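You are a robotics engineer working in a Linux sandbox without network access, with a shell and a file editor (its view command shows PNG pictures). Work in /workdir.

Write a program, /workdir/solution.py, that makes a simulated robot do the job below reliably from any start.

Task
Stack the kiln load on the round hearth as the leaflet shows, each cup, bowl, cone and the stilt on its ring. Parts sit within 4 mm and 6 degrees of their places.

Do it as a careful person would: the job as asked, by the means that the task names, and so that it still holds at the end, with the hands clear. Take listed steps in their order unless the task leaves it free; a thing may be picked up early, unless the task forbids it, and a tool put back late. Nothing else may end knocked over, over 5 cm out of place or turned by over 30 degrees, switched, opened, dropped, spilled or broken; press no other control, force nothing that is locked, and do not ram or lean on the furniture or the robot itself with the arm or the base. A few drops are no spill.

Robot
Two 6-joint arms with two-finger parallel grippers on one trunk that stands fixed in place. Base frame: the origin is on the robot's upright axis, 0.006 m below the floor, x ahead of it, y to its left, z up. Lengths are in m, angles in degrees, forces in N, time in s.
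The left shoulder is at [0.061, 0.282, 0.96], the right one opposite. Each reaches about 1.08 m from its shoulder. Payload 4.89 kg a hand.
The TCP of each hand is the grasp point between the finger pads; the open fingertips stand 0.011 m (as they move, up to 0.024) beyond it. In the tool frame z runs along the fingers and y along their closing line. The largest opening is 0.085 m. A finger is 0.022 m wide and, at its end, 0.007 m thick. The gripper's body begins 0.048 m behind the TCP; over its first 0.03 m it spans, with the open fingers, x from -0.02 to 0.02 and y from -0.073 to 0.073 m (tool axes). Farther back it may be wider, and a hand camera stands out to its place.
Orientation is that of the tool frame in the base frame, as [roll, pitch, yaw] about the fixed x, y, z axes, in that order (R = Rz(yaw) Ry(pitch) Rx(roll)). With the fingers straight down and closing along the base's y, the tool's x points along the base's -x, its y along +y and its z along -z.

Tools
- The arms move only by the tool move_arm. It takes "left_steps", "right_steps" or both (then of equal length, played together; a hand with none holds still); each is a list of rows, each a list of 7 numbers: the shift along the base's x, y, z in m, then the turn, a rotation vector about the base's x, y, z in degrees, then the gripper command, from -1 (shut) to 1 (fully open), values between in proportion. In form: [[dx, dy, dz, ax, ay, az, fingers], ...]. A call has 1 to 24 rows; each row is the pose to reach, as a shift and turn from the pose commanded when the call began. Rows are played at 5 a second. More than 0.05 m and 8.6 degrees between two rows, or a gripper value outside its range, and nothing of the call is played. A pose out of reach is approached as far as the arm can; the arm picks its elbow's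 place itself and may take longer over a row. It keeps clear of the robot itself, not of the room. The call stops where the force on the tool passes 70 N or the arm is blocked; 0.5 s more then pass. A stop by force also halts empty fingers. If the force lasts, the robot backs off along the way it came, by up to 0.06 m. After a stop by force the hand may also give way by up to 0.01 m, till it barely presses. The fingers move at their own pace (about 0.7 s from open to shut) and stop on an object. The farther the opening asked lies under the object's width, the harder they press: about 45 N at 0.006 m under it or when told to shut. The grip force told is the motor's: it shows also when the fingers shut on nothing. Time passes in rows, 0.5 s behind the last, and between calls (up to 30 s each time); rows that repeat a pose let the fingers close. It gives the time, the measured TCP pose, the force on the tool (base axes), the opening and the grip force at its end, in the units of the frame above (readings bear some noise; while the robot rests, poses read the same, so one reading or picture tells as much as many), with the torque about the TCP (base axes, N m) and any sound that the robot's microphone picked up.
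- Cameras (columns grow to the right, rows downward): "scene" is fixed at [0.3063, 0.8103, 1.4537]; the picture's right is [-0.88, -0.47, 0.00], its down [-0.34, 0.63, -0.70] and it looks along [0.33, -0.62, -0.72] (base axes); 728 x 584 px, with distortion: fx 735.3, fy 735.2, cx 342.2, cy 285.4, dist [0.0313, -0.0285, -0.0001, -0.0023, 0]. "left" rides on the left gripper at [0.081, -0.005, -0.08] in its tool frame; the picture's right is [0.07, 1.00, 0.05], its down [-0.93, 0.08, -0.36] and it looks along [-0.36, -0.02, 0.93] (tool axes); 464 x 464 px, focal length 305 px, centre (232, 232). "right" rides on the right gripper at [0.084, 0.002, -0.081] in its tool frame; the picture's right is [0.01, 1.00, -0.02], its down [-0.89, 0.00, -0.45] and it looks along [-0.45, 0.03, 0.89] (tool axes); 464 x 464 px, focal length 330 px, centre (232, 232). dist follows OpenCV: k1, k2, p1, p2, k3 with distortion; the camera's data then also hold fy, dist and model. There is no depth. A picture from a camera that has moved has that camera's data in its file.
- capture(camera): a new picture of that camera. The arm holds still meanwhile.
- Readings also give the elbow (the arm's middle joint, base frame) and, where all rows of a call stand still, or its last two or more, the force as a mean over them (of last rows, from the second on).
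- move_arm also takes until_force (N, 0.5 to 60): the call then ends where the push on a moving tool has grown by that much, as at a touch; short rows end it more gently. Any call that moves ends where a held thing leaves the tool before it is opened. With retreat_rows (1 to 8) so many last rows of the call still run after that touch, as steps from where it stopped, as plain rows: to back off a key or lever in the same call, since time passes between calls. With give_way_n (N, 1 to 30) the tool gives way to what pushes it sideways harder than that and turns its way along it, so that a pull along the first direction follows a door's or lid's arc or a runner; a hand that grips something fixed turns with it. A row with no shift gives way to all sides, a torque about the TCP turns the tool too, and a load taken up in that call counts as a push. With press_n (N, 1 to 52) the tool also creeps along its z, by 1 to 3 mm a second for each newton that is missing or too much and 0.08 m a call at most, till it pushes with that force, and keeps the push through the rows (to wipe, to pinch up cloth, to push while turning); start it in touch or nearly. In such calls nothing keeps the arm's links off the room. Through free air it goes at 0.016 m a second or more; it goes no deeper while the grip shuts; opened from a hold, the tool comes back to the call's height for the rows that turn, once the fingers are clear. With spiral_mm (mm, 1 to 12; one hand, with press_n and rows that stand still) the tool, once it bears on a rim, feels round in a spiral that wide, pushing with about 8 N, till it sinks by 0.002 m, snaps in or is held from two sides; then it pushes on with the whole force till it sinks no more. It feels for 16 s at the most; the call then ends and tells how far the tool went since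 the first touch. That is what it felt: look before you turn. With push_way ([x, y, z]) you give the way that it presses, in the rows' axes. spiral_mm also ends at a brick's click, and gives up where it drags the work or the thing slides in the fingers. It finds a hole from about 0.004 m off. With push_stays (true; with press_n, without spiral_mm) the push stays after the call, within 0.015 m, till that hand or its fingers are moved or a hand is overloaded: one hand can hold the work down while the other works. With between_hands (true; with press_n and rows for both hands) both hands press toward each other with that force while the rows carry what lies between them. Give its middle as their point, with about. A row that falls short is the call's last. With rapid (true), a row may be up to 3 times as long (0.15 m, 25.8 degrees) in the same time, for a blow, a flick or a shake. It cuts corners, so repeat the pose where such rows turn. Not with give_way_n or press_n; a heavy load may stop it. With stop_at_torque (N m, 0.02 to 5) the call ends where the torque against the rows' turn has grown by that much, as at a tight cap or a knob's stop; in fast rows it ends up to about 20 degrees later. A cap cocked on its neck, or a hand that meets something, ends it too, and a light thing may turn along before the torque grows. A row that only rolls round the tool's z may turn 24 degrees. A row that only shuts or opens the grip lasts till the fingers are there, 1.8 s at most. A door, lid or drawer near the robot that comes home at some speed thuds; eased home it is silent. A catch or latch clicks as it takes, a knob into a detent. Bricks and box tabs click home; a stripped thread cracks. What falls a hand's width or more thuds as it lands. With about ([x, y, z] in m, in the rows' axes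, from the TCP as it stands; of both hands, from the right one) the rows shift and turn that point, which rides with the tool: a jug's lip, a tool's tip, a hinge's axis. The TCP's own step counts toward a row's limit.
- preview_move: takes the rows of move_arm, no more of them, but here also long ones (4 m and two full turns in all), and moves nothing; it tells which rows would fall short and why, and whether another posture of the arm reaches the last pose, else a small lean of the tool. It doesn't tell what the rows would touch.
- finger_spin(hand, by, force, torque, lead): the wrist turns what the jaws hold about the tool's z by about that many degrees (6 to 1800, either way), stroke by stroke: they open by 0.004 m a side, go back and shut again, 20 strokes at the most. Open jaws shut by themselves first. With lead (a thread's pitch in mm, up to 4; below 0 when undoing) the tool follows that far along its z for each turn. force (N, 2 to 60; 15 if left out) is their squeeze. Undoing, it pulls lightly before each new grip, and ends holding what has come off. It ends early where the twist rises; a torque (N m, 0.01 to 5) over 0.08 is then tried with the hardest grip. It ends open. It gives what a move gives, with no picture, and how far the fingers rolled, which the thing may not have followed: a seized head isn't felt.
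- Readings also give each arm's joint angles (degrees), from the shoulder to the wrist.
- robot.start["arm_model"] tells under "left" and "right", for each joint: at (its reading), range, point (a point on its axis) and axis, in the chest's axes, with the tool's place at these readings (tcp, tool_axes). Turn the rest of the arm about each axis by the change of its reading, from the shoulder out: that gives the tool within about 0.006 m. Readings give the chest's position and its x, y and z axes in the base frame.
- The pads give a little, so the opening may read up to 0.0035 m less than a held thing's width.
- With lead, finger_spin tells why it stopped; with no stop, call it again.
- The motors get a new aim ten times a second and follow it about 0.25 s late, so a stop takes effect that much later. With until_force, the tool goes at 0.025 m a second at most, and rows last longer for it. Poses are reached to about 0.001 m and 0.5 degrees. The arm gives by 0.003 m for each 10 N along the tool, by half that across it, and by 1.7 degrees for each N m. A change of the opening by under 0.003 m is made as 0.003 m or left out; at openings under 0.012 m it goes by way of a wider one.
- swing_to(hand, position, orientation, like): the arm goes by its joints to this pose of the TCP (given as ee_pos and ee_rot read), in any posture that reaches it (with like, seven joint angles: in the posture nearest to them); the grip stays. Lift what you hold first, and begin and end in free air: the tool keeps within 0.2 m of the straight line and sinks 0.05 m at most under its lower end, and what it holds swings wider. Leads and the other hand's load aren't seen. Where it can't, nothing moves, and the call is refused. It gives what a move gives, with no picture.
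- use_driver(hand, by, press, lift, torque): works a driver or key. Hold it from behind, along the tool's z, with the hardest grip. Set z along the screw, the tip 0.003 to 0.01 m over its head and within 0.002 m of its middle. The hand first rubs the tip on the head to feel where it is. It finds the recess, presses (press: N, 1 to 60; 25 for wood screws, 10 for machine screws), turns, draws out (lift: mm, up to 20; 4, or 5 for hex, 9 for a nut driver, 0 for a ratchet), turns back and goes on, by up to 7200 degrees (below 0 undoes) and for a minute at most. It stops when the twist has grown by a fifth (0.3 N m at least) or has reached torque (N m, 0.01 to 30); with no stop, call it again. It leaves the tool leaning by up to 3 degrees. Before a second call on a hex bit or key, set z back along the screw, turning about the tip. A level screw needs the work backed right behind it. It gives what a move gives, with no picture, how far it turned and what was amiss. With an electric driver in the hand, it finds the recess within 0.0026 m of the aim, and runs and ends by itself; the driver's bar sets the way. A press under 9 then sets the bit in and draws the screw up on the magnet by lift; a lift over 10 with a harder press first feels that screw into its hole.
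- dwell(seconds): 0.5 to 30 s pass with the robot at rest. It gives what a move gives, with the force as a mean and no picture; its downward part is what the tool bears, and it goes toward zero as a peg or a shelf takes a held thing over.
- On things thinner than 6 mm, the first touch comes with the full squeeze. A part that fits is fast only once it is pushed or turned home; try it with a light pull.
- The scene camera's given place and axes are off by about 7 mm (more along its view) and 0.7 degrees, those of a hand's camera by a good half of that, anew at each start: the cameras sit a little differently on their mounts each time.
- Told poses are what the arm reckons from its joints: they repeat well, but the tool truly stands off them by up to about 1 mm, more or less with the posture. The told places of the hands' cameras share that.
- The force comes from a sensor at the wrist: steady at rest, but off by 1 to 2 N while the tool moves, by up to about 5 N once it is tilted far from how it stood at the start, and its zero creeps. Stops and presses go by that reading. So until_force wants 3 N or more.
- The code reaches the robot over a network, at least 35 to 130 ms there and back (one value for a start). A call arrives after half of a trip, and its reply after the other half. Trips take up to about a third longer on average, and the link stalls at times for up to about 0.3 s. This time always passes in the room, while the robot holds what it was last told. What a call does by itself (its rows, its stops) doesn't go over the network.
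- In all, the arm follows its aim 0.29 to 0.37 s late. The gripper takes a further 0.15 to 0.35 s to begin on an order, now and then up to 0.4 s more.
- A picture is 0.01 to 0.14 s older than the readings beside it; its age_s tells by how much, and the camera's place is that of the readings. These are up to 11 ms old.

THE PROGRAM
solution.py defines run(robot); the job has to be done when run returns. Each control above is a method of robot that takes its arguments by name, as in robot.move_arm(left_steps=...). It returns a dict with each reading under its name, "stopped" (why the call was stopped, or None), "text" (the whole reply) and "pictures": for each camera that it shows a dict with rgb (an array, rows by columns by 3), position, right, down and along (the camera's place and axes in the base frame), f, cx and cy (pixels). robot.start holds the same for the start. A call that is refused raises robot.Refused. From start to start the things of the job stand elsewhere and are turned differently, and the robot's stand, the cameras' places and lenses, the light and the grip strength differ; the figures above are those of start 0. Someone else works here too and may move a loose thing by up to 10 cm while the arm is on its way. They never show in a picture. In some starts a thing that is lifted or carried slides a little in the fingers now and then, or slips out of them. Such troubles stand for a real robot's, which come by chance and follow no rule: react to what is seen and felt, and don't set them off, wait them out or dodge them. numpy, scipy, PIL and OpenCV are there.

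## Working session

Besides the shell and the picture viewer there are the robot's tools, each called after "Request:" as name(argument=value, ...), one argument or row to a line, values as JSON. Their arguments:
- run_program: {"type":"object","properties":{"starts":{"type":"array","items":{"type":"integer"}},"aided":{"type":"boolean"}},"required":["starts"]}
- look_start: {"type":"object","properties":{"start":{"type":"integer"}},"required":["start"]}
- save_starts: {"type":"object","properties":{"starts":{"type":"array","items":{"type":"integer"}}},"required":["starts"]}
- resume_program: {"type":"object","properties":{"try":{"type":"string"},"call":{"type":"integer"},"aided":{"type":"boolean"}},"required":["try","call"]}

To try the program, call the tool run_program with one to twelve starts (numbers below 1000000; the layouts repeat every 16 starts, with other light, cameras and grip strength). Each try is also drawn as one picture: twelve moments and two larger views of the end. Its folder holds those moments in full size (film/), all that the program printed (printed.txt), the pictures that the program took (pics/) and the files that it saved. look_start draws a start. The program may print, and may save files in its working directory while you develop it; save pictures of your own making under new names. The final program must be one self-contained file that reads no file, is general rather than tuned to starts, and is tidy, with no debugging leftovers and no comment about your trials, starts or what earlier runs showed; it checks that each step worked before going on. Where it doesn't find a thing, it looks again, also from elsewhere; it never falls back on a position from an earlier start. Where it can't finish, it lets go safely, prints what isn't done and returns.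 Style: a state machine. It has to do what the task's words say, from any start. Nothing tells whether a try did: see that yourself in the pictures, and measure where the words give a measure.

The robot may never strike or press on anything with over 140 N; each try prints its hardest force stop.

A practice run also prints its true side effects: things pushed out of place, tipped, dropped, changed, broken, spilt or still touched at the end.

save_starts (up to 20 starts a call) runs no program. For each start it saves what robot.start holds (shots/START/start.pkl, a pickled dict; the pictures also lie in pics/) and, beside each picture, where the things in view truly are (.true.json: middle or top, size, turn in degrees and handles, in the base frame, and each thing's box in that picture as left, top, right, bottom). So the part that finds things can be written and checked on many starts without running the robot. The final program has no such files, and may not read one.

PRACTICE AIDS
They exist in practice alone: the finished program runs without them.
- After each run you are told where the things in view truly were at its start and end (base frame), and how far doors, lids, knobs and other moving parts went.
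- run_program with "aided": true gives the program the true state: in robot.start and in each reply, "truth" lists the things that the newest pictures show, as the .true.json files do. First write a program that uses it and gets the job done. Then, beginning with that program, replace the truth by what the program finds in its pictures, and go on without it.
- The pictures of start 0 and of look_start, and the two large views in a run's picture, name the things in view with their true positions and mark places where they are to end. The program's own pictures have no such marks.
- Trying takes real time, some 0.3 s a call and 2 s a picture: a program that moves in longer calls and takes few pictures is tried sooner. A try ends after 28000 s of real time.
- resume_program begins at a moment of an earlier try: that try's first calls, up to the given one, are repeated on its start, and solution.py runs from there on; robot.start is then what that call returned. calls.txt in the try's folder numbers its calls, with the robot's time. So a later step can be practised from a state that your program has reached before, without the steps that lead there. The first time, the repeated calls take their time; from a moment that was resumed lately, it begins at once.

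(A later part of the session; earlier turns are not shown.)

```bash
cd /workdir/dev; cat p6_job.py
```

```text
# --------------------------------------------------------------------------
# The job
# --------------------------------------------------------------------------

class State(Enum):
    FIND_DISCS = auto()
    SURVEY = auto()
    CHOOSE = auto()
    SEARCH = auto()
    APPROACH = auto()
    PUSH = auto()
    GRASP = auto()
    SET_DOWN = auto()
    CHECK = auto()
    INSPECT_LEVEL = auto()
    APPROACH_SHELF = auto()
    GRASP_SHELF = auto()
    LAY_SHELF = auto()
    CHECK_SHELF = auto()
    PARK_SHELF = auto()
    RECOVER = auto()
    FINISH = auto()
    DONE = auto()


def misplacement(part, place):
    """Shift seen from above, and turn, of a part against its place."""
    period = part.kind.period
    twist = abs(wrap(yaw_of(part.pose) - yaw_of(place), period)) if period else 0.0
    return apart(part.pose.p, place.p), max(twist, tilt_of(part.pose))


def tool_for(load, goal, near):
    """The tool pose, close to a planned one, that brings the load to its goal."""
    R = turn_onto(near.R @ load.pose.R[:, 2], goal.R[:, 2]) @ near.R
    if load.kind.period:
        twist = azimuth(goal.R.T @ R @ load.pose.R[:, 0])
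        R = turn(-wrap(twist, load.kind.period) * goal.R[:, 2]) @ R
    return Pose(goal.p - R @ load.pose.p, R)


class Job:
    """The state machine. Each state's method does one step, checks it and names the next state."""

    MOST_SETBACKS, MOST_ATTEMPTS, MOST_DETOURS, MOST_PICTURES = 30, 6, 24, 420

    def __init__(self, robot):
        self.robot = robot
        self.arms = {hand: Arm(robot, hand) for hand in HANDS}
        self.cameras = {hand: Camera() for hand in HANDS}
        self.planner = Planner(self.arms)
        self.world = None
        self.views, self.row = [], None
        self.move = self.load = self.watch = self.watch_drift = None
        self.unfound = Counter()
        self.rounds = Counter()

    def run(self):
        state = State.FIND_DISCS
        while state is not State.DONE:
            try:
                state = getattr(self, state.name.lower())()
            except (Setback, self.robot.Refused, np.linalg.LinAlgError) as trouble:
                print(f"{state.name}: {trouble}")
                self.rounds["setbacks"] += 1
                excess = self.rounds["setbacks"] - self.MOST_SETBACKS
                state = State.RECOVER if excess < 1 else State.FINISH if excess < 3 else State.DONE
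        self.report()

    def report(self):
        if self.world is None:
            print("Not done: the hearth and the shelves were not found, so nothing is stacked.")
        elif self.world.open_slots:
            counts = Counter(map(str, self.world.open_slots))
            print("Not done:", ", ".join(f"{count} x {name}" for name, count in counts.items()))
        else:
            print("The kiln load is stacked.")

    # ---- Moving and looking

    @property
    def arm(self):
        return self.arms[self.move.hand]

    @staticmethod
    def go(arm, *path, **options):
        """Follow a path. An arm that ends off its goal without touching anything corrects once."""
        there = arm.move(*path, **options)
        if not there and not arm.stopped and norm(arm.force) < 12:
            there = arm.move(path[-1], **{**options, "pace": 0.1})
        if not there:
            raise Setback(arm.stopped.split(";")[0] if arm.stopped else f"the {arm.hand} arm fell short")

    def rise(self, arm, load=None):
        above = self.planner.raised(arm, arm.pose, load, arm.flipped)
        if above.p[2] > arm.pose.p[2] + 0.002:
            self.go(arm, above, pace=0.4)

    def travel(self, arm, goal, load=None):
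        self.go(arm, *self.planner.route(arm, goal, load), pace=0.6 if load else 1.0)

    def change_posture(self, arm, flipped):
        if arm.flipped != flipped:
            side = SIDE[arm.hand]
            place = np.array([0.66, 0.44 * side, max(1.05, self.world.bench + 0.36)])
            poses = {False: Pose(place, tool_axes(-45 * side, 30)),
                     True: Pose(place, tool_axes(15 * side, 65, 90 * side))}
            self.travel(arm, poses[arm.flipped])
            arm.swing(poses[flipped], flipped)
            if arm.flipped != flipped:
                raise Setback(f"the {arm.hand} arm did not change its posture")

    def rest(self, arm):
        if norm(arm.pose.p - rest_pose(arm.hand).p) > 0.03:
            self.change_posture(arm, False)
            self.travel(arm, rest_pose(arm.hand))

    def use(self, hand, flipped=False):
        """Ready an arm for work; the other one goes out of its way."""
        self.rest(self.arms[OTHER[hand]])
        self.change_posture(self.arms[hand], flipped)
        return self.arms[hand]

    def look(self, arm):
        self.rounds["pictures"] += 1
        picture = self.robot.capture(camera=arm.hand)["pictures"][arm.hand]
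        return View(picture, self.cameras[arm.hand], arm.pose, arm.width)

    def look_from(self, viewpoints):
        views = []
        for hand, tool in filter(None, viewpoints):
            arm = self.use(hand)
            self.rise(arm)
            arm.opening = FULL_OPENING
            self.travel(arm, tool)
            views.append(self.look(arm))
        return views

    # ---- Finding things

    def find_discs(self):
        """Look over the bench from high up for the hearth between its two shelves."""
        reaches = (0.8, 0.68, 0.92)
        if self.rounds["overviews"] == len(reaches):
            return State.FINISH
        x = reaches[self.rounds["overviews"]]
        self.rounds["overviews"] += 1
        for hand in HANDS:
            views = self.look_from(self.planner.viewpoint(np.array([x, y * SIDE[hand], 0.73]), 0.52, [hand])
                                   for y in (0.4, 0.2, 0.0))
            self.cameras[hand].learn_felt(views)
            self.views += views
        self.row = find_disc_row(self.views)
        return State.SURVEY if self.row else State.FIND_DISCS

    def survey(self):
        """See a shelf from all round with each camera to calibrate it, and look over all parts."""
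        viewpoint, hearth = self.planner.viewpoint, self.row[1]
        leftward = heading(azimuth(self.row[2] - self.row[0]))
        front = np.cross(UP, leftward)
        for hand, shelf in (("right", self.row[0]), ("left", self.row[2])):
            spots = [hearth + SIDE[hand] * aside * leftward + ahead * front - 0.03 * UP
                     for aside, ahead in ((0.08, 0.19), (0.25, 0.2), (0.42, 0.19), (0.45, 0.0))]
            around = [((10,), (55, 45)), ((10,), (25, 35)), ((80, 60, 40), (25, 15)),
                      ((170,), (0, -10, -20)), ((260, 280, 300), (20, 30))]
            self.views += self.look_from([
                viewpoint(hearth, 0.28, [hand]), *(viewpoint(spot, 0.34, [hand]) for spot in spots),
                *(viewpoint(shelf, 0.26, [hand], *way) or viewpoint(hearth, 0.26, [hand], *way) for way in around)])
        calibration = calibrate(self.row, self.views)
        if calibration is None:
            return State.FIND_DISCS
        self.world = self.planner.world = World(*calibration, self.views)
        self.views = []
        return State.CHOOSE

    def search(self):
        """Look for missing parts: first where they went astray, then over the whole bench."""
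        world = self.world
        self.rounds["searches"] += 1
        step = 0.05 * heading(90 + 50 * self.rounds["searches"])
        places = [world.ground.middle + aside * world.rightward + behind * world.back
                  for aside, behind in product((-0.42, -0.2, 0.0, 0.2, 0.42), (-0.21, 0.02))]
        place = places[0]
        for _ in range(16):
            if world.leads:
                place = np.append(world.leads[0][:2], world.bench)
            elif places and world.missing() - self.unfound:
                place = places.pop(int(apart(np.array(places), place).argmin()))
            else:
                break
            if apart(place, world.hearth.pose.p) < world.hearth.kind.radius:
                place[2] = world.discs[-1].pose.p[2]
            world.take_stock(self.look_from(self.planner.any_viewpoint(place + side * step) for side in (-1, 1)),
                             thorough=True)
            world.leads = [lead for lead in world.leads if apart(lead, place) > 0.08]
        world.leads, self.unfound = [], world.missing()
        return State.CHOOSE

    def choose(self):
        """Decide on the next move."""
        world = self.world
        for slot in world.ready_slots:
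            for part in [part for part in world.loose if part.kind is slot.kind and world.on_stack(part)]:
                self.accept(slot, part)
        self.rounds["detours"] += 1
        if (not world.open_slots or self.rounds["detours"] > self.MOST_DETOURS
                or self.rounds["pictures"] > self.MOST_PICTURES):
            return State.FINISH
        slot = world.open_slots[0]
        self.unfound &= world.missing()
        if slot.searches < 2 and all(part.kind is not slot.kind for part in world.loose):
            slot.searches += 1
            del self.unfound[slot.kind]
        if world.missing() - self.unfound:
            return State.SEARCH
        world.leads, self.move = [], None
        if not world.uncovered and self.rounds["detours"] < 10:
            self.move = self.planner.fetch_out()
        self.move = self.move or self.planner.next_move(slot)
        if self.move is None and slot.searches < 2:
            slot.searches += 1
            world.leads = [part.middle for part in world.loose if part.kind is slot.kind or world.on_stack(part)]
            return State.SEARCH
        if self.move is None or slot.attempts >= self.MOST_ATTEMPTS:
            return State.FINISH
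        if isinstance(self.move.part.kind, Disc):
            return State.INSPECT_LEVEL if self.move.slot else State.APPROACH_SHELF
        return State.APPROACH

    def unchanged(self, views):
        """Take stock; whether all loose parts are still where the move was planned for."""
        before = {part: part.pose for part in self.world.loose}
        self.world.take_stock(views)
        return set(before) == set(self.world.loose) and all(
            apart(part.pose.p, pose.p) < 0.005 and norm(turn_between(pose.R, part.pose.R)) < 15
            for part, pose in before.items())

    # ---- Holding and setting down

    @property
    def holding(self):
        return bool(self.load) and self.arm.width > self.move.take.width - 0.0045 and self.arm.squeeze > 8

    def check_hold(self):
        if not self.holding:
            raise Setback(f"the {self.load.kind.name} is not in the fingers")

    def take_hold(self):
        arm, part, width = self.arm, self.move.part, self.move.take.width
        self.load = Part(part.kind, compose(inverse(arm.pose), part.pose))
        self.world.loose.remove(part)
        arm.set_opening(width - 0.007 if width > 0.015 else 0)
        self.check_hold()

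    def let_go(self, opening, pose):
        """Open the fingers a little; the load is a loose part again, expected at a pose."""
        part = self.move.part
        self.arm.set_opening(opening)
        part.pose, self.load = pose, None
        self.world.loose.append(part)

    def lower(self, seat, beyond=0.01):
        """Sink gently until the load bears. Returns how far above its seat the tool stopped."""
        arm = self.arm
        heights = np.arange(arm.pose.p[2] - seat.p[2], -beyond, -0.001)
        arm.play([shifted(seat, UP * height) for height in heights], until_force=4)
        self.check_hold()
        if not arm.stopped:
            raise Setback(f"nothing bears the {self.load.kind.name}")
        return arm.pose.p[2] - seat.p[2]

    def thread(self, seat, depth, slack):
        """Lower the load until it bears within a slack of its seat. On pins of a depth, feel around."""
        arm = self.arm
        for offset in [np.zeros(3), *polygon(0.0015, 0, 4), *polygon(0.003, 0, 6, first=45)]:
            if offset.any():
                height = max(arm.pose.p[2] + 0.012, seat.p[2] + depth + 0.004)
                self.go(arm, at_height(arm.pose, height), at_height(shifted(seat, offset), height), pace=0.1)
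            if self.lower(shifted(seat, offset)) < slack:
                return
        raise Setback(f"the {self.load.kind.name} does not go down to its place")

    def accept(self, slot, part):
        """Count a part as stacked if it sits well enough; the more tries, the less strictly."""
        place = self.world.place_of(slot)
        shift, twist = misplacement(part, place)
        allowed = (0.0023, 3.5) if slot.attempts < 3 else (0.0035, 5.0)
        if shift < allowed[0] and twist < allowed[1] and abs(part.pose.p[2] - place.p[2]) < 0.004:
            self.world.loose.remove(part)
            part.pose = upright(part.pose.p, yaw_of(part.pose))
            slot.part, self.rounds["detours"] = part, 0

    # ---- Small parts

    def approach(self):
        """Go over the part, see that it and its neighbours are where they were, and reach for it."""
        arm, move, part = self.use(self.move.hand), self.move, self.move.part
        grip = compose(inverse(part.pose), move.take.tool)
        lookout = move.hand, self.planner.raised(arm, move.take.tool)
        if not arm.faces(lookout[1], part.middle):
            lookout = self.planner.any_viewpoint(part.middle, [move.hand]) or lookout
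        if not self.unchanged(self.look_from([lookout])):
            return State.CHOOSE
        arm.opening = move.take.opening
        tool = compose(part.pose, grip)
        self.travel(arm, tool)
        clear = part.top + 0.008 - placed(finger_points(arm.opening), tool)[:, 2].min()
        self.go(arm, shifted(tool, UP * clear), pace=0.4, until_force=8)
        seen = self.world.look_for(part, [self.look(arm)], 0.004, share=0.4)
        if seen and seen.quality < FAIR_FIT:
            self.world.lose(part)
            return State.SEARCH
        part.pose = seen.pose if seen else part.pose
        tool = compose(part.pose, grip)
        self.go(arm, shifted(tool, UP * clear), tool, pace=0.1, until_force=6)
        return State.GRASP if move.take.width else State.PUSH

    def push(self):
        """Slide a hemmed-in part along the bench with the fingertips, and draw them back."""
        arm, move = self.arm, self.move
        way = move.put.tool.p - move.take.tool.p
        if arm.move(shifted(arm.pose, way), pace=0.1, until_force=8):
            move.part.pose = move.goal
        self.go(arm, shifted(arm.pose, -0.008 * unit(way)), pace=0.1)
        return State.CHECK

    def grasp(self):
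        """Close the fingers and carry the part to above its goal."""
        arm, move = self.arm, self.move
        self.take_hold()
        if move.take.way_out.any():
            move.part.pose = shifted(move.part.pose, move.take.way_out)
            self.go(arm, shifted(arm.pose, move.take.way_out + 0.001 * UP), pace=0.1)
        if self.world.on_stack(move.part):
            self.rise(arm, self.load)
        self.travel(arm, tool_for(self.load, move.goal, move.put.tool), self.load)
        self.check_hold()
        return State.SET_DOWN

    def set_down(self):
        """Lower the part until it bears, and let go. It may have slid down in the fingers."""
        arm, move, load = self.arm, self.move, self.load
        goal = move.goal
        if move.slot:
            move.slot.attempts += 1
            goal = shifted(goal, self.world.drift(self.look(arm).without([placed(load.corners, arm.pose)])))
        seat = tool_for(load, goal, move.put.tool)
        depth = PEG_LENGTH * self.world.upwards if move.slot and "prop" in load.kind.name else 0.0
        self.go(arm, at_height(seat, arm.pose.p[2]), pace=0.3)
        if arm.move(shifted(seat, UP * (depth + 0.014)), pace=0.3, until_force=7) or not arm.stopped:
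            self.thread(seat, depth, slack=depth - 0.0015 if depth else 0.02)
        elif move.slot:
            raise Setback(f"the {load.kind.name} meets something above its place")
        self.check_hold()
        self.let_go(move.put.opening - 0.0015, goal)
        return State.CHECK

    def check(self):
        """Rise and measure where the part stands. One that was laid down may roll, and is sought."""
        arm, part, world = self.arm, self.move.part, self.world
        self.rise(arm)
        lookout = not arm.faces(arm.pose, part.middle) and self.planner.any_viewpoint(part.middle, [arm.hand])
        view, = self.look_from([lookout or (arm.hand, arm.pose)])
        seen = world.look_for(part, [view], 0.012, share=0.4)
        if is_fallen(part.pose) or seen is None or seen.quality < part.kind.sure - 0.15:
            world.lose(part)
            return State.SEARCH
        part.pose = shifted(seen.pose, -world.drift(view)) if self.move.slot else seen.pose
        return State.CHOOSE

    # ---- Shelves

    def inspect_level(self):
        """Before a level is covered, see all of it from where the other hand will watch."""
        world, move = self.world, self.move
        holder = np.vstack([move.put.body + [0, 0, rise, 0] for rise in (0, 0.06)])
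        watches = (self.planner.viewpoint(move.goal.p + 0.03 * UP, distance, [OTHER[move.hand]], (15, 45, 75),
                                          beside=holder) for distance in (0.27, 0.32, 0.37))
        self.watch = first_of(watches)
        if self.watch is None:
            self.planner.mishaps.append(move.put.tool)
            return State.CHOOSE
        view, = self.look_from([self.watch])
        self.watch_drift = world.drift(view)
        self.rounds[move.slot] += 1
        for part in world.uncovered if self.rounds[move.slot] < 3 else []:
            seen = world.look_for(part, [view])
            if seen and (seen.quality < FAIR_FIT or apart(seen.pose.p - self.watch_drift, part.pose.p) > 0.003):
                world.lose(part)
        return State.APPROACH_SHELF if world.open_slots[0] is move.slot else State.SEARCH

    def approach_shelf(self):
        """See that the shelf and the parts along the hand's way in are where they were."""
        world, move, shelf = self.world, self.move, self.move.part
        views = self.look_from([self.planner.any_viewpoint(move.take.tool.p, [move.hand])
                                or self.planner.any_viewpoint(shelf.pose.p)])
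        unchanged = self.unchanged(views)
        seen = world.look_for(shelf, views, 0.02, share=0.4)
        if seen is None or seen.quality < GOOD_FIT:
            world.lose(shelf)
            return State.SEARCH
        tool = compose(seen.pose, compose(inverse(shelf.pose), move.take.tool))
        shelf.pose, self.move = seen.pose, move._replace(take=move.take._replace(tool=tool))
        return State.GRASP_SHELF if unchanged and apart(tool.p, move.take.tool.p) < 0.005 else State.CHOOSE

    def grasp_shelf(self):
        """Pinch the rim, lift the shelf level and carry it to above the pins."""
        move = self.move
        arm, tool = self.use(move.hand, flipped=True), move.take.tool
        arm.opening = move.take.opening
        self.travel(arm, backed(tool))
        self.go(arm, backed(tool), tool, pace=0.1, until_force=8)
        self.take_hold()
        self.go(arm, *shelf_lift(tool), pace=0.25)
        self.check_hold()
        self.load.pose = compose(inverse(arm.pose), at_height(move.part.pose, arm.pose.p[2] + move.take.width / 2))
        if not move.slot:
            return State.PARK_SHELF
        self.travel(arm, move.put.tool, self.load)
        self.check_hold()
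        return State.LAY_SHELF

    def see_shelf(self, pose, radius):
        """The pose of the shelf at the holding hand, as the watching hand sees it."""
        kind, arm = self.move.part.kind, self.arm
        view = self.look(self.arms[self.watch[0]]).without(
            [placed(block, arm.pose) for block in finger_blocks(arm.width)])
        poses = [Pose(pose.p, turn(UP * yaw) @ pose.R) for yaw in range(-21, 22, 3)]
        poses = best_poses(kind, poses, lattice(radius, 0.0015), [view], count=2)
        seen = best_fit(kind, poses, [view], freedoms(np.eye(3), np.eye(3)))
        seen = fit(kind, seen.pose, [view], freedoms(np.eye(3), np.eye(3)))
        if seen.quality < GOOD_FIT:
            raise Setback("the shelf is not seen over the stack")
        return shifted(seen.pose, -self.watch_drift)

    def lay_shelf(self):
        """With the other hand watching, bring the holes over the pins and lower the shelf."""
        world, arm, move = self.world, self.arm, self.move
        self.travel(self.arms[self.watch[0]], self.watch[1])
        move.slot.attempts += 1
        props = [slot for slot in world.slots if slot.level == move.slot.level and "prop" in slot.kind.name]
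        goal = shifted(move.goal, np.mean([slot.part.pose.p - world.place_of(slot).p for slot in props], axis=0))
        depth = PIN_LENGTH * world.upwards
        for _ in range(4):
            self.load.pose = compose(inverse(arm.pose), self.see_shelf(compose(arm.pose, self.load.pose), 0.03))
            seat = tool_for(self.load, goal, move.put.tool)
            ready = shifted(seat, UP * (depth + 0.006))
            if norm(ready.p - arm.pose.p) < 0.002 and norm(turn_between(ready.R, arm.pose.R)) < 1:
                break
            self.go(arm, at_height(seat, max(arm.pose.p[2], ready.p[2])), ready, pace=0.2)
        self.thread(seat, depth, slack=0.004)
        self.go(arm, shifted(arm.pose, UP * SHELF_RELEASE_RISE), pace=0.1)
        self.let_go(move.put.opening, goal)
        return State.CHECK_SHELF

    def check_shelf(self):
        """Draw the hand back and see how the shelf lies. Missing parts may have been under it."""
        arm, move = self.arm, self.move
        self.go(arm, shifted(arm.pose, -SHELF_RETREAT * heading(azimuth(arm.pose.R[:, 2]))), pace=0.1)
        move.part.pose = self.see_shelf(move.goal, 0.008)
        self.rest(self.arms[self.watch[0]])
        self.unfound.clear()
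        self.world.leads.append(placed(placed(move.goal.p, inverse(move.put.tool)), move.take.tool))
        return State.CHOOSE

    def park_shelf(self):
        """Lay the held shelf on a stand."""
        arm, move = self.arm, self.move
        self.rest(self.arms[OTHER[arm.hand]])
        way = shelf_lift(move.put.tool)[::-1]
        self.travel(arm, way[0], self.load)
        self.go(arm, *way[:2], pace=0.25)
        arm.move(way[2], move.put.tool, pace=0.1, until_force=12)
        self.check_hold()
        self.let_go(move.put.opening, move.goal)
        self.go(arm, move.put.tool, backed(move.put.tool), pace=0.1)
        return State.CHOOSE

    # ---- Trouble and the end

    def recover(self):
        """After a setback, take back what is still held, or else free the hands and look around."""
        if self.world is None:
            return State.FIND_DISCS
        if self.move is None:
            return State.CHOOSE
        world, arm, move = self.world, self.arm, self.move
        self.planner.mishaps.append(arm.pose)
        if self.holding:
            self.move = move._replace(goal=move.part.pose, slot=None, put=move.take)
            if isinstance(move.part.kind, Disc):
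                return State.PARK_SHELF
            self.rise(arm, self.load)
            self.travel(arm, tool_for(self.load, move.part.pose, move.take.tool), self.load)
            return State.SET_DOWN
        if self.load:
            self.load = None
            arm.set_opening(max(arm.width, move.take.width) + 2 * SHELF_PLAY)
            world.leads.append(arm.pose.p)
        elif move.part in world.loose:
            world.lose(move.part)
        world.leads.append(move.part.middle)
        if arm.flipped:
            self.go(arm, backed(arm.pose), pace=0.2)
        self.rise(arm)
        return State.SEARCH

    def finish(self):
        """Set down what is still held, and take the hands away."""
        if self.holding:
            arm = self.arm
            arm.move(at_height(arm.pose, self.world.bench), pace=0.1, until_force=8)
            self.let_go(self.move.take.opening, compose(arm.pose, self.load.pose))
            arm.move(backed(arm.pose), pace=0.2)
        for arm in sorted(self.arms.values(), key=lambda arm: -arm.pose.p[2]):
            self.rest(arm)
        return State.DONE


def run(robot):
    Job(robot).run()
```

```bash
cd /workdir/dev; cat p4_world.py; cat debug.py; cat build.sh
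```

```text
# --------------------------------------------------------------------------
# What is known of the bench
# --------------------------------------------------------------------------

class Part:
    """A thing of the kit, where it was last seen."""

    def __init__(self, kind, pose):
        self.kind, self.pose = kind, pose

    @property
    def corners(self):
        return placed(self.kind.corners, self.pose)

    @property
    def middle(self):
        return placed(self.kind.middle, self.pose)

    @property
    def bottom(self):
        return self.pose.p[2] + (self.kind.skin @ self.pose.R[2]).min()

    @property
    def top(self):
        return self.pose.p[2] + (self.kind.skin @ self.pose.R[2]).max()

    @property
    def spine(self):
        return placed(np.outer(np.linspace(0.2, 1.8, 5), self.kind.middle), self.pose)

    def columns(self):
        """Upright cylinders (x, y, radius, top) that enclose it."""
        if is_fallen(self.pose):
            return [(*point[:2], self.kind.radius, self.top) for point in self.spine]
        return [(*self.pose.p[:2], radius, self.pose.p[2] + top) for radius, top in self.kind.bulk]

    def overlaps(self, other):
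        radii = self.kind.radius, other.kind.radius
        return ((apart(self.middle, other.middle) < 0.7 * sum(radii)
                 or apart(self.spine[:, None], other.spine).min() < min(radii))
                and min(self.top, other.top) - max(self.bottom, other.bottom) > 0.012)

    def overhang(self, other):
        """How far the two reach into each other, seen from above."""
        if isinstance(self.kind, Disc):
            return self.kind.radius - apart(placed(other.kind.skin, other.pose), self.middle).min()
        return self.kind.radius + other.kind.radius - apart(self.spine[:, None], other.spine).min()

    def may_hide(self, other, eye):
        return self.top > other.bottom + 0.004 and (
            self.bottom > other.top - 0.004 or apart(eye, self.middle) < apart(eye, other.middle))


class Slot:
    """A place in the stack. The offset is in the frame of the disc that it stands on."""

    def __init__(self, kind, level, offset):
        self.kind, self.level, self.offset = kind, level, offset
        self.part = None
        self.attempts = self.searches = 0

    def __str__(self):
        return f"{self.kind.name} over the {('hearth', 'lower shelf', 'upper shelf')[self.level]}"


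class Ground:
    """The bench from above: where its felt is bare, and where foreign things stand on it."""

    CELL, HALF = 0.004, 175

    def __init__(self, middle, back, views, bodies):
        ticks = np.arange(-self.HALF, self.HALF + 1) * self.CELL
        self.middle = middle
        places = middle + np.stack([*np.meshgrid(ticks, ticks), np.zeros((len(ticks),) * 2)], axis=-1)
        seen, felt = np.zeros((2, *places.shape[:2]), np.uint8)
        for view in views:
            pixels = view.project(places)
            shown = view.without(bodies).shows(pixels)
            seen |= shown
            felt |= shown & (sample(view.colour("felt"), pixels) > 127)
        _, labels, sizes, _ = cv2.connectedComponentsWithStats(cv2.morphologyEx(felt, cv2.MORPH_OPEN, square(3)))
        felt = ((sizes[labels, cv2.CC_STAT_AREA] > 0.2 * felt.sum()) & (labels > 0)).astype(np.uint8)
        bench = np.zeros_like(felt)
        stamp(bench, np.vstack([np.argwhere(felt)[:, ::-1], [self.HALF] * 2]), 1)
        inland = self.depth(bench)
        behind = (places - middle) @ back > 0.15
        vacant = np.ones_like(felt)
        for corners in bodies:
            stamp(vacant, self.cells(corners) + 0.5, 0)
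        strange = seen & vacant & (1 - felt) & ((inland > 0.012) | behind)
        _, labels = cv2.connectedComponents(cv2.morphologyEx(strange, cv2.MORPH_OPEN, square(3)))
        more_than_shadows = labels[(labels > 0) & (self.depth(vacant) > 0.02)]
        self.foreign = np.isin(labels, more_than_shadows).astype(np.uint8)
        self.distance = self.depth(1 - self.foreign) - self.depth(self.foreign)
        self.standing_room = places[(inland > 0.008) & (self.depth(1 - felt) < 0.045) & (apart(places, middle) < 0.68)]
        self.parking_room = places[::4, ::4][((inland > 0.06) & (self.distance > 0.06) & ~behind)[::4, ::4]]

    def depth(self, mask):
        return self.CELL * cv2.distanceTransform(mask, cv2.DIST_L2, 5).clip(0, 2 * self.HALF)

    def cells(self, points):
        return (points - self.middle)[:, :2] / self.CELL + self.HALF

    def recognise(self, part):
        """Strike out a foreign thing that has turned out to be this part."""
        if self.to_foreign(part.spine).min() < 0:
            stamp(self.foreign, self.cells(part.middle + polygon(part.kind.radius + 0.015, 0)) + 0.5, 0)
            self.distance = self.depth(1 - self.foreign) - self.depth(self.foreign)

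    def to_foreign(self, points):
        """Distance from above to the nearest foreign thing, negative over one."""
        return sample(self.distance, self.cells(points))

    def foreign_top(self, distance):
        """How high a foreign thing may be: the wider, the higher, as with the sloping leaflet."""
        return self.middle[2] + np.clip(0.05 - 2 * distance, 0.05, 0.3)

    def foreign_gap(self, body):
        distance = self.to_foreign(body[:, :3]) - body[:, 3]
        return np.maximum(distance, body[:, 2] - body[:, 3] - self.foreign_top(distance)).min()


def distinct(sightings, taken=()):
    """The good sightings as parts, best first, without those that stand in a better one."""
    parts = []
    for seen in sorted(sightings, key=lambda seen: -seen.quality):
        part = Part(seen.kind, seen.pose)
        if seen.quality > seen.kind.sure and not any(part.overlaps(other) for other in [*taken, *parts]):
            parts.append(part)
    return parts


def measure_upwards(hearth, back, across, views):
    """The upward length of a kit unit with which the tall parts fit the pictures best."""
    def bench_height(upwards):
        return hearth.p[2] - HEARTH_HEIGHT * upwards

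    def fitness(upwards):
        kit = build_kit(across, upwards)
        return sum(max(locate(kit[name], at_height(pose, bench_height(upwards)), chosen, 0.006).quality
                       for name in names) for names, pose, chosen in samples)

    feet = Ground(at_height(hearth, bench_height(0.001)).p, back, views, []).standing_room
    samples = []
    for names, count in ((["cup"], 3), (["tall prop", "short prop"], 6)):
        kind = build_kit(across, 0.001)[names[-1]]
        found = sorted(detect_standing(kind, feet, views), key=lambda seen: -seen.quality)[:count]
        samples += [(names, seen.pose, nearest_views(kind, seen.pose, views, 4)) for seen in found]
    samples = [entry for entry in samples if entry[2]]
    trials = np.arange(0.8e-3, 1.21e-3, 0.025e-3)
    scores = np.array([fitness(upwards) for upwards in trials])
    return float(np.average(trials, weights=(scores - 0.93 * scores.max()).clip(1e-9)))


class World:
    """The kit, the stack as the leaflet shows it, and the loose parts on the bench.

    leads: places where something has gone astray and that are yet to be searched.
    """

    def __init__(self, discs, across, views):
        self.rightward = heading(azimuth(discs[0].p - discs[2].p))
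        self.back = np.cross(UP, self.rightward)
        self.across, self.upwards = across, measure_upwards(discs[1], self.back, across, views)
        self.kit = build_kit(across, self.upwards)
        self.hearth = Part(self.kit["hearth"], discs[1])
        self.bench = self.hearth.bottom
        self.loose = [Part(self.kit["shelf"], pose) for pose in discs[::2]]
        self.stands = [(*shelf.pose.p[:2], 0.055, shelf.bottom) for shelf in self.loose]
        self.slots = self.lay_out()
        self.leads = []
        rings = np.vstack([placed(polygon(RING_CIRCLE * across, 0, 3, first=60), disc) for disc in discs])
        for camera in {view.camera for view in views}:
            camera.learn_white(views, rings)
        self.map_ground(views)
        self.take_stock(views)
        self.map_ground(views)

    def lay_out(self):
        """The places in the order of the leaflet; of three alike, the farthest comes first."""
        hearth = self.hearth.pose

        def middle(name, level, height=0.0, yaw=0.0):
            return [Slot(self.kit[name], level, upright(UP * height, yaw))]

        def three(name, level, circle, first):
            offsets = [circle * self.across * heading(first + step) for step in (0, 120, 240)]
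            offsets.sort(key=lambda offset: -norm(placed(offset, hearth)))
            return [Slot(self.kit[name], level, upright(offset)) for offset in offsets]

        cone_yaw = max((30, 150, 270), key=lambda yaw: hearth.R @ heading(yaw) @ self.rightward)
        slots = []
        for level, (ware, prop) in enumerate((("cup", "tall prop"), ("bowl", "short prop"))):
            slots += middle("cone", level, yaw=cone_yaw) + three(ware, level, RING_CIRCLE, 60)
            slots += three(prop, level, PIN_CIRCLE, 0)
            slots += middle("shelf", level, self.kit[prop].bulk[0, 1] + self.kit["shelf"].height)
        return slots + middle("stilt", 2) + middle("pot", 2, self.kit["stilt"].height)

    @property
    def stacked(self):
        return [self.hearth] + [slot.part for slot in self.slots if slot.part]

    @property
    def discs(self):
        return [part for part in self.stacked if isinstance(part.kind, Disc)]

    @property
    def open_slots(self):
        return [slot for slot in self.slots if not slot.part]

    @property
    def ready_slots(self):
        """The open places on the topmost disc."""
        return [slot for slot in self.open_slots if slot.level == len(self.discs) - 1]

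    @property
    def uncovered(self):
        """The stacked parts on the topmost disc."""
        return [slot.part for slot in self.slots if slot.part and slot.level == len(self.discs) - 1]

    def on_stack(self, part):
        return apart(part.middle, self.hearth.pose.p) < self.hearth.kind.radius

    def covers(self, part):
        """Whether a shelf overhangs a loose part, or hems in one that has fallen."""
        return isinstance(part.kind, Disc) and any(
            part.overhang(other) > (-0.03 if is_fallen(other.pose) else 0)
            for other in self.loose if isinstance(other.kind, Kind))

    def free_stands(self, shelf):
        """Where a shelf's middle would be on each stand that no other shelf lies on, nearest first."""
        spots = [np.array([x, y, top + shelf.kind.height]) for x, y, _, top in self.stands]
        others = [part for part in self.loose if part is not shelf and part.bottom > self.bench + 0.01]
        return sorted((spot for spot in spots if all(apart(spot, part.middle) > 0.08 for part in others)),
                      key=lambda spot: apart(spot, shelf.middle))

    def place_of(self, slot):
        return compose(self.discs[slot.level].pose, slot.offset)

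    def missing(self):
        return Counter(slot.kind for slot in self.open_slots) - Counter(part.kind for part in self.loose)

    def map_ground(self, views):
        """With the whole kit accounted for, no part need be sought where something else stands."""
        ground = self.ground = Ground(at_height(self.hearth.pose, self.bench).p, self.back, views,
                                      [part.corners for part in self.stacked + self.loose])
        if not self.missing():
            ground.standing_room = ground.standing_room[ground.to_foreign(ground.standing_room) > 0.004]

    def unstack(self, part):
        for slot in self.slots:
            if slot.part is part:
                slot.part = None
                self.loose.append(part)

    def lose(self, part):
        self.unstack(part)
        self.loose.remove(part)
        self.leads.append(part.middle)

    def clear_view(self, part, view):
        """The picture without what stands before the part."""
        return view.without([other.corners for other in self.stacked + self.loose
                             if other is not part and other.may_hide(part, view.eye)])

    def look_for(self, part, views, radius=0.006, any_yaw=False, share=0.7):
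        """Fit a part near its last place. None if no picture shows enough of that place."""
        views = [self.clear_view(part, view) for view in views if in_sight(part.kind, part.pose, view, share)]
        views = [view for view in views if in_sight(part.kind, part.pose, view, share)]
        views.sort(key=lambda view: norm(view.eye - part.pose.p))
        return locate(part.kind, part.pose, views[:3], radius, any_yaw) if views else None

    def drift(self, view):
        """How far the stack seems shifted in a picture, through the arm's error in that posture."""
        disc = self.discs[-1]
        seen = fit(disc.kind, disc.pose, [self.clear_view(disc, view)], freedoms(np.eye(3)[:2]), (4, 3, 2))
        shift = seen.pose.p - disc.pose.p
        return shift if seen.quality > 0.4 and norm(shift) < 0.004 else np.zeros(3)

    def unexplained(self, views, feet):
        """The pictures, and the places on a surface, without the known parts that rise above it."""
        parts = [part for part in self.stacked + self.loose if part.top > feet[0, 2] + 0.0125]
        for part in parts:
            feet = feet[(apart(feet, part.middle) > part.kind.radius) | (feet[:, 2] < part.bottom - 0.02)]
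        return [view.without([part.corners for part in parts]) for view in views], feet

    def newcomers(self, views, surface):
        """Fits of the kinds still needed, standing wherever their colour shows."""
        rest, feet = self.unexplained(views, surface)
        return [self.look_for(Part(kind, upright(foot)), views, 0.014, any_yaw=True)
                for kind in dict.fromkeys(slot.kind for slot in self.open_slots if isinstance(slot.kind, Kind))
                for foot in peaks(feet, colour_scores(kind, feet, rest), 0.38, 0.02, 45)]

    def casualties(self, views, surface):
        """Fits of the missing kinds and their look-alikes, lying wherever their colour shows."""
        rest, feet = self.unexplained(views, surface)
        colours = {kind.fallen_colour for kind in self.missing() if isinstance(kind, Kind)}
        sightings = []
        for kind in [kind for kind in self.kit.values() if isinstance(kind, Kind) and kind.fallen_colour in colours]:
            for point in peaks(feet, colour_scores(kind, feet, rest, fallen=True), 0.35, 0.025, 12):
                seen = locate_fallen(kind, point, rest)
                if seen.quality > FAIR_FIT:
                    below = np.append(placed(kind.middle, seen.pose)[:2], point[2])
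                    sightings += [seen, locate_fallen(kind, below, rest),
                                  locate(kind, upright(below), rest, 0.008, any_yaw=True)]
        return [seen for seen in sightings if sum(in_sight(seen.kind, seen.pose, view, 0.5) for view in rest) > 1]

    def stray_shelves(self, views):
        """Fits of a missing shelf: at the height of the stands, on the bench, or in its place."""
        kind = self.kit["shelf"]
        if not (views and self.missing()[kind]):
            return []
        places = [(views[0].on_level(views[0].centre, z + kind.height), 0.13)
                  for z in (self.stands[0][3], self.bench)]
        places += [(self.place_of(slot).p + UP * rise, 0.02) for slot in self.ready_slots if slot.kind is kind
                   for rise in (0, 0.01, 0.02)]
        rough = [locate(kind, upright(place), views[:1], radius, any_yaw=True) for place, radius in places]
        return [fit(kind, seen.pose, views, freedoms(np.eye(3), np.eye(3)), (6, 5, 4, 3, 2, 2)) for seen in rough]

    def confirm(self, parts, views):
        """See that parts are still there. Returns those that the pictures do not show."""
        unseen = []
        for part in parts:
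            seen = self.look_for(part, views, 0.012)
            if seen is None:
                unseen.append(part)
            elif seen.quality < seen.kind.sure - 0.17:
                self.lose(part)
            elif part in self.loose or apart(seen.pose.p, part.pose.p) > 0.003:
                self.unstack(part)
                part.pose = seen.pose
        return unseen

    def admit(self, sightings, unseen):
        """List newly seen parts. One too many of a kind is one that has been moved here."""
        for part in distinct(sightings, self.stacked + self.loose):
            moved = [old for old in unseen if old.kind is part.kind and old in self.loose
                     and apart(old.middle, part.middle) < 0.12]
            if moved and not self.missing()[part.kind]:
                self.loose.remove(min(moved, key=lambda old: apart(old.middle, part.middle)))
            if self.missing()[part.kind]:
                self.loose.append(part)
                self.ground.recognise(part)

    def take_stock(self, views, thorough=False):
        """Bring the list of parts up to date; if thorough, also what is on a disc or has fallen."""
        small = [part for part in self.loose if isinstance(part.kind, Kind)]
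        unseen = self.confirm(self.loose + self.uncovered if thorough else small, views)
        tops = [part.pose.p + lattice(part.kind.radius, Ground.CELL) for part in self.discs[-1:] + self.loose
                if thorough and isinstance(part.kind, Disc)]
        sightings = []
        for surface in [self.ground.standing_room, *tops]:
            found = self.newcomers(views, surface) + (self.casualties(views, surface) if thorough else [])
            sightings += [seen for seen in filter(None, found)
                          if apart(surface, placed(seen.kind.middle, seen.pose)).min() < 0.007]
        if thorough:
            sightings += self.stray_shelves(views)
            sightings += [self.look_for(Part(slot.kind, self.place_of(slot)), views, 0.012, any_yaw=True)
                          for slot in self.ready_slots if isinstance(slot.kind, Kind)]
        self.admit(filter(None, sightings), unseen)


# ---- development logging
import pickle, time, traceback, sys
_log = None; _shots = []; _t = [0.0]
def _w(*a):
    _log.write('%6.1f ' % _t[0] + ' '.join(str(x) for x in a) + '\n'); _log.flush()
def _mm(v): return str(np.round(np.asarray(v) * 1e3, 1).tolist()).replace(' ', '')
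class _Robot:
    def __init__(s, r): s.r = r; s.start = r.start; s.Refused = r.Refused; s.n = 0; s.truth = None
    def __getattr__(s, n):
        def f(**k):
            s.n += 1
            o = getattr(s.r, n)(**k); _t[0] = o.get('t', _t[0]); s.truth = o.get('truth', s.truth)
            if n == 'capture': s.pic = o['pictures'][k['camera']]
            else:
                h = k.get('hand') or ('left' if 'left_steps' in k else 'right')
                _w('      #%d' % s.n, n, h[0], len(k.get(h + '_steps', [])), k.get('until_force', ''), _mm(o[h + '_ee_pos']), 'F', o[h + '_force'], 'w', o[h + '_width'], o[h + '_grasp_force'])
            for l in o['text'].split('\n'):
                if l and not l.startswith(('left_', 'right_', 'chest', 't:', 'taken')) and 'joints allow' not in l and 'truth' not in l: _w('   >>', l[:260])
            return o
        return f
def _patch():
    def state(name):
        old = getattr(Job, name)
        def f(self):
            m = self.move
            _w(name.upper(), '' if m is None or name in ('choose',) else '%s %s %s' % (m.part.kind.name, m.hand, 'slot' if m.slot else 'PUSH' if not m.take.width else 'PARK' if m.take.width == m.part.kind.width else 'ENDS'))
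            r = old(self)
            if name == 'survey' and self.world:
                w = self.world; _w('  world', _mm(w.hearth.pose.p), 'yaw %.1f' % yaw_of(w.hearth.pose), _mm([w.across * 100, w.upwards * 100, w.bench]), 'missing', {k.name: n for k, n in w.missing().items()})
            if name == 'choose' and self.move and r.name not in ('SEARCH', 'FINISH'):
                m = self.move; _w('  plan', m.part.kind.name, _mm(m.part.pose.p), 'tilt %.0f' % tilt_of(m.part.pose), '->', _mm(m.goal.p), 'lean %.0f %.0f cost %.1f' % (angle_between(m.take.tool.R[:, 2], -UP), angle_between(m.put.tool.R[:, 2], -UP), m.cost))
            return r
        setattr(Job, name, f)
    for s in State:
        if s.name != 'DONE': state(s.name.lower())
    look = Job.look
    def look2(self, arm):
        v = look(self, arm); p = dict(self.robot.pic); v.index = len(_shots)
        w = self.world
        p.update(hand=arm.hand, tag=[f.name for f in traceback.extract_stack() if f.name.upper() in State.__members__][-1], tool=tuple(arm.pose), width=arm.width, truth=self.robot.truth, call=self.robot.n,
                 load=self.load and (self.load.kind.name, tuple(self.load.pose)), part=self.move and (self.move.part.kind.name, tuple(self.move.part.pose)),
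                 stacked=w and [(q.kind.name, tuple(q.pose)) for q in w.stacked], loose=w and [(q.kind.name, tuple(q.pose)) for q in w.loose])
        _shots.append(p); _w('    pic', v.index, '#%d' % self.robot.n); return v
    Job.look = look2
    lf = World.look_for
    def lf2(self, part, views, *a, **k):
        r = lf(self, part, views, *a, **k); who = sys._getframe(1).f_code.co_name
        if who not in ('take_stock', 'newcomers', 'confirm', '<listcomp>') or (r and (r.quality < 0.66 or norm(r.pose.p - part.pose.p) > 0.003 if who == 'confirm' else r.quality > part.kind.sure - 0.03)):
            _w('    look_for', who, part.kind.name, _mm(part.pose.p), r and 'q%.2f d%s yaw%.1f' % (r.quality, _mm(r.pose.p - part.pose.p), wrap(yaw_of(r.pose) - yaw_of(part.pose))))
        return r
    World.look_for = lf2
    ft = fit
    def fit2(kind, pose, views, *a, **k):
        r = ft(kind, pose, views, *a, **k); who = sys._getframe(1).f_code.co_name
        if who in ('drift', 'set_down', 'see_shelf', 'see_load'): _w('    fit', who, kind.name, 'q%.2f' % r.quality, _mm(r.pose.p - pose.p), np.round(turn_between(pose.R, r.pose.R), 1), *([_mm(r.pose.p), 'tilt %.1f yaw %.1f' % (tilt_of(r.pose), yaw_of(r.pose))] if who == 'see_shelf' else []))
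        return r
    globals()['fit'] = fit2
    ad = World.admit
    def ad2(self, *a):
        b = list(self.loose); ad(self, *a)
        if len(b) > 2 or len(self.stacked) > 1:
            for p in self.loose:
                if p not in b: _w('   >> FOUND', p.kind.name, _mm(p.middle), 't%.0f' % tilt_of(p.pose))
    World.admit = ad2
    ls = World.lose
    def ls2(self, p): _w('   >> LOST', p.kind.name, _mm(p.middle)); ls(self, p)
    World.lose = ls2
    lo = Job.lower
    def lo2(self, *a, **k):
        r = lo(self, *a, **k); _w('    lowered', _mm(r)); return r
    Job.lower = lo2
    ac = Job.accept
    def ac2(self, slot, part):
        e = misplacement(part, self.world.place_of(slot)); ac(self, slot, part)
        if e[0] < 0.03: _w('  accept', slot, slot.part is part, '%.1fmm %.1fdeg' % (e[0] * 1e3, e[1]), _mm(part.pose.p))
    Job.accept = ac2
def run(robot):
    global _log
    _log = open('log.txt', 'w'); _patch(); t0 = time.time()
    job = Job(_Robot(robot))
    try: job.run()
    except Exception: _w(traceback.format_exc()); print(traceback.format_exc()[-600:])
    w = job.world
    pickle.dump(dict(shots=_shots, seat={h: tuple(c.seat) for h, c in job.cameras.items()}, felt={h: c.felt for h, c in job.cameras.items()}, white={h: c.white for h, c in job.cameras.items()},
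                     world=w and dict(across=w.across, upwards=w.upwards, hearth=tuple(w.hearth.pose), bench=w.bench, stands=w.stands, slots=[(s.kind.name, s.level, tuple(s.offset), s.part and tuple(s.part.pose)) for s in w.slots])), open('data.pkl', 'wb'))
    print('calls', job.robot.n, 'pics', len(_shots), 'real %.0f s' % (time.time() - t0))
#!/bin/bash
cd /workdir/dev
if [ "$1" = final ]; then cat p[0-9]_*.py > ../solution.py; else cat p[0-9]_*.py debug.py $1 > ../solution.py; fi
python3 -m py_compile ../solution.py && wc -l ../solution.py
```

```bash
cd /workdir; grep -n "" runs/014_start30/calls.txt | sed -n 250,264p | cut -c1-400; grep -n "#2[45][0-9]\|#26[01]\|CHECK_SH\|LAY_SH\|GRASP_SH" runs/014_start30/log.txt | tail -28 | cut -c1-200
```

```text
250:250 659.2 s move_arm
251:251 660.6 s move_arm
252:252 662.1 s move_arm
253:253 663.6 s move_arm
254:254 666.6 s move_arm
255:255 666.6 s capture
256:256 670.8 s move_arm
257:257 677.5 s move_arm
258:258 678.9 s move_arm
259:259 683.7 s swing_to
260:260 686.4 s move_arm
261:261 692.0 s move_arm
262:262 697.5 s move_arm
263:263 698.5 s move_arm
264:264 702.4 s move_arm
398: 615.5 GRASP_SHELF shelf left slot
400: 625.0       #240 swing_to l 0  [660.3,440.1,1092.8] F [-2.3, 1.1, 1.1] w 0.0853 0.0
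401: 630.5       #241 move_arm l 24  [514.6,-163.6,856.8] F [-0.3, 3.0, 2.7] w 0.0384 0.1
402: 636.0       #242 move_arm l 24 8 [540.4,-176.7,777.6] F [-0.5, 2.7, 2.9] w 0.0384 0.0
403: 638.0       #243 move_arm l 2  [540.6,-177.3,780.5] F [-0.5, 2.7, 8.3] w 0.0196 68.6
404: 642.7       #244 move_arm l 20  [539.3,-175.7,907.8] F [-0.6, 3.0, -1.6] w 0.0088 68.6
405: 646.0       #245 move_arm l 13  [701.5,0.9,905.2] F [-0.1, 4.2, 0.4] w 0.0088 69.0
406: 646.0 LAY_SHELF shelf left slot
407: 650.1       #246 move_arm r 17  [728.5,-102.4,1025.5] F [-0.6, -1.4, -0.1] w 0.0853 0.1
408: 650.1     pic 65 #247
410: 653.3       #248 move_arm l 10  [699.0,3.6,849.4] F [1.0, 3.8, -1.0] w 0.0088 68.7
411: 653.3     pic 66 #249
413: 659.2       #250 move_arm l 24 4 [698.1,3.3,826.6] F [0.5, 3.3, 0.8] w 0.0088 68.9
414: 660.6       #251 move_arm l 11 4 [698.1,3.5,826.1] F [0.6, 3.6, 2.5] w 0.0088 67.9
417: 662.1       #252 move_arm l 4  [698.1,3.6,828.1] F [1.0, 3.4, -0.8] w 0.0088 68.3
418: 663.6       #253 move_arm l 2  [698.3,3.5,828.3] F [0.4, 3.7, 3.8] w 0.0164 0.0
419: 663.6 CHECK_SHELF shelf left slot
420: 666.6       #254 move_arm l 11  [671.8,28.5,828.4] F [0.7, 3.2, 4.4] w 0.0164 0.2
421: 666.6     pic 67 #255
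423: 670.8       #256 move_arm r 17  [469.9,-640.2,1079.8] F [0.2, 1.0, -0.4] w 0.0853 0.1
428: 677.5       #257 move_arm l 24  [669.6,429.6,1093.6] F [-2.1, 1.0, 1.4] w 0.0164 0.0
429: 678.9       #258 move_arm l 3  [660.0,440.0,1093.4] F [-2.2, 0.3, 2.1] w 0.0164 0.1
430: 683.7       #259 swing_to l 0  [659.8,440.5,1093.2] F [0.3, 1.7, 0.6] w 0.0164 0.1
431: 686.4       #260 move_arm l 10  [470.0,639.8,1079.9] F [-0.7, 0.4, 0.8] w 0.0164 0.0
432: 692.0       #261 move_arm r 24  [835.5,93.6,878.6] F [-1.1, 0.4, -0.6] w 0.0853 0.0
```

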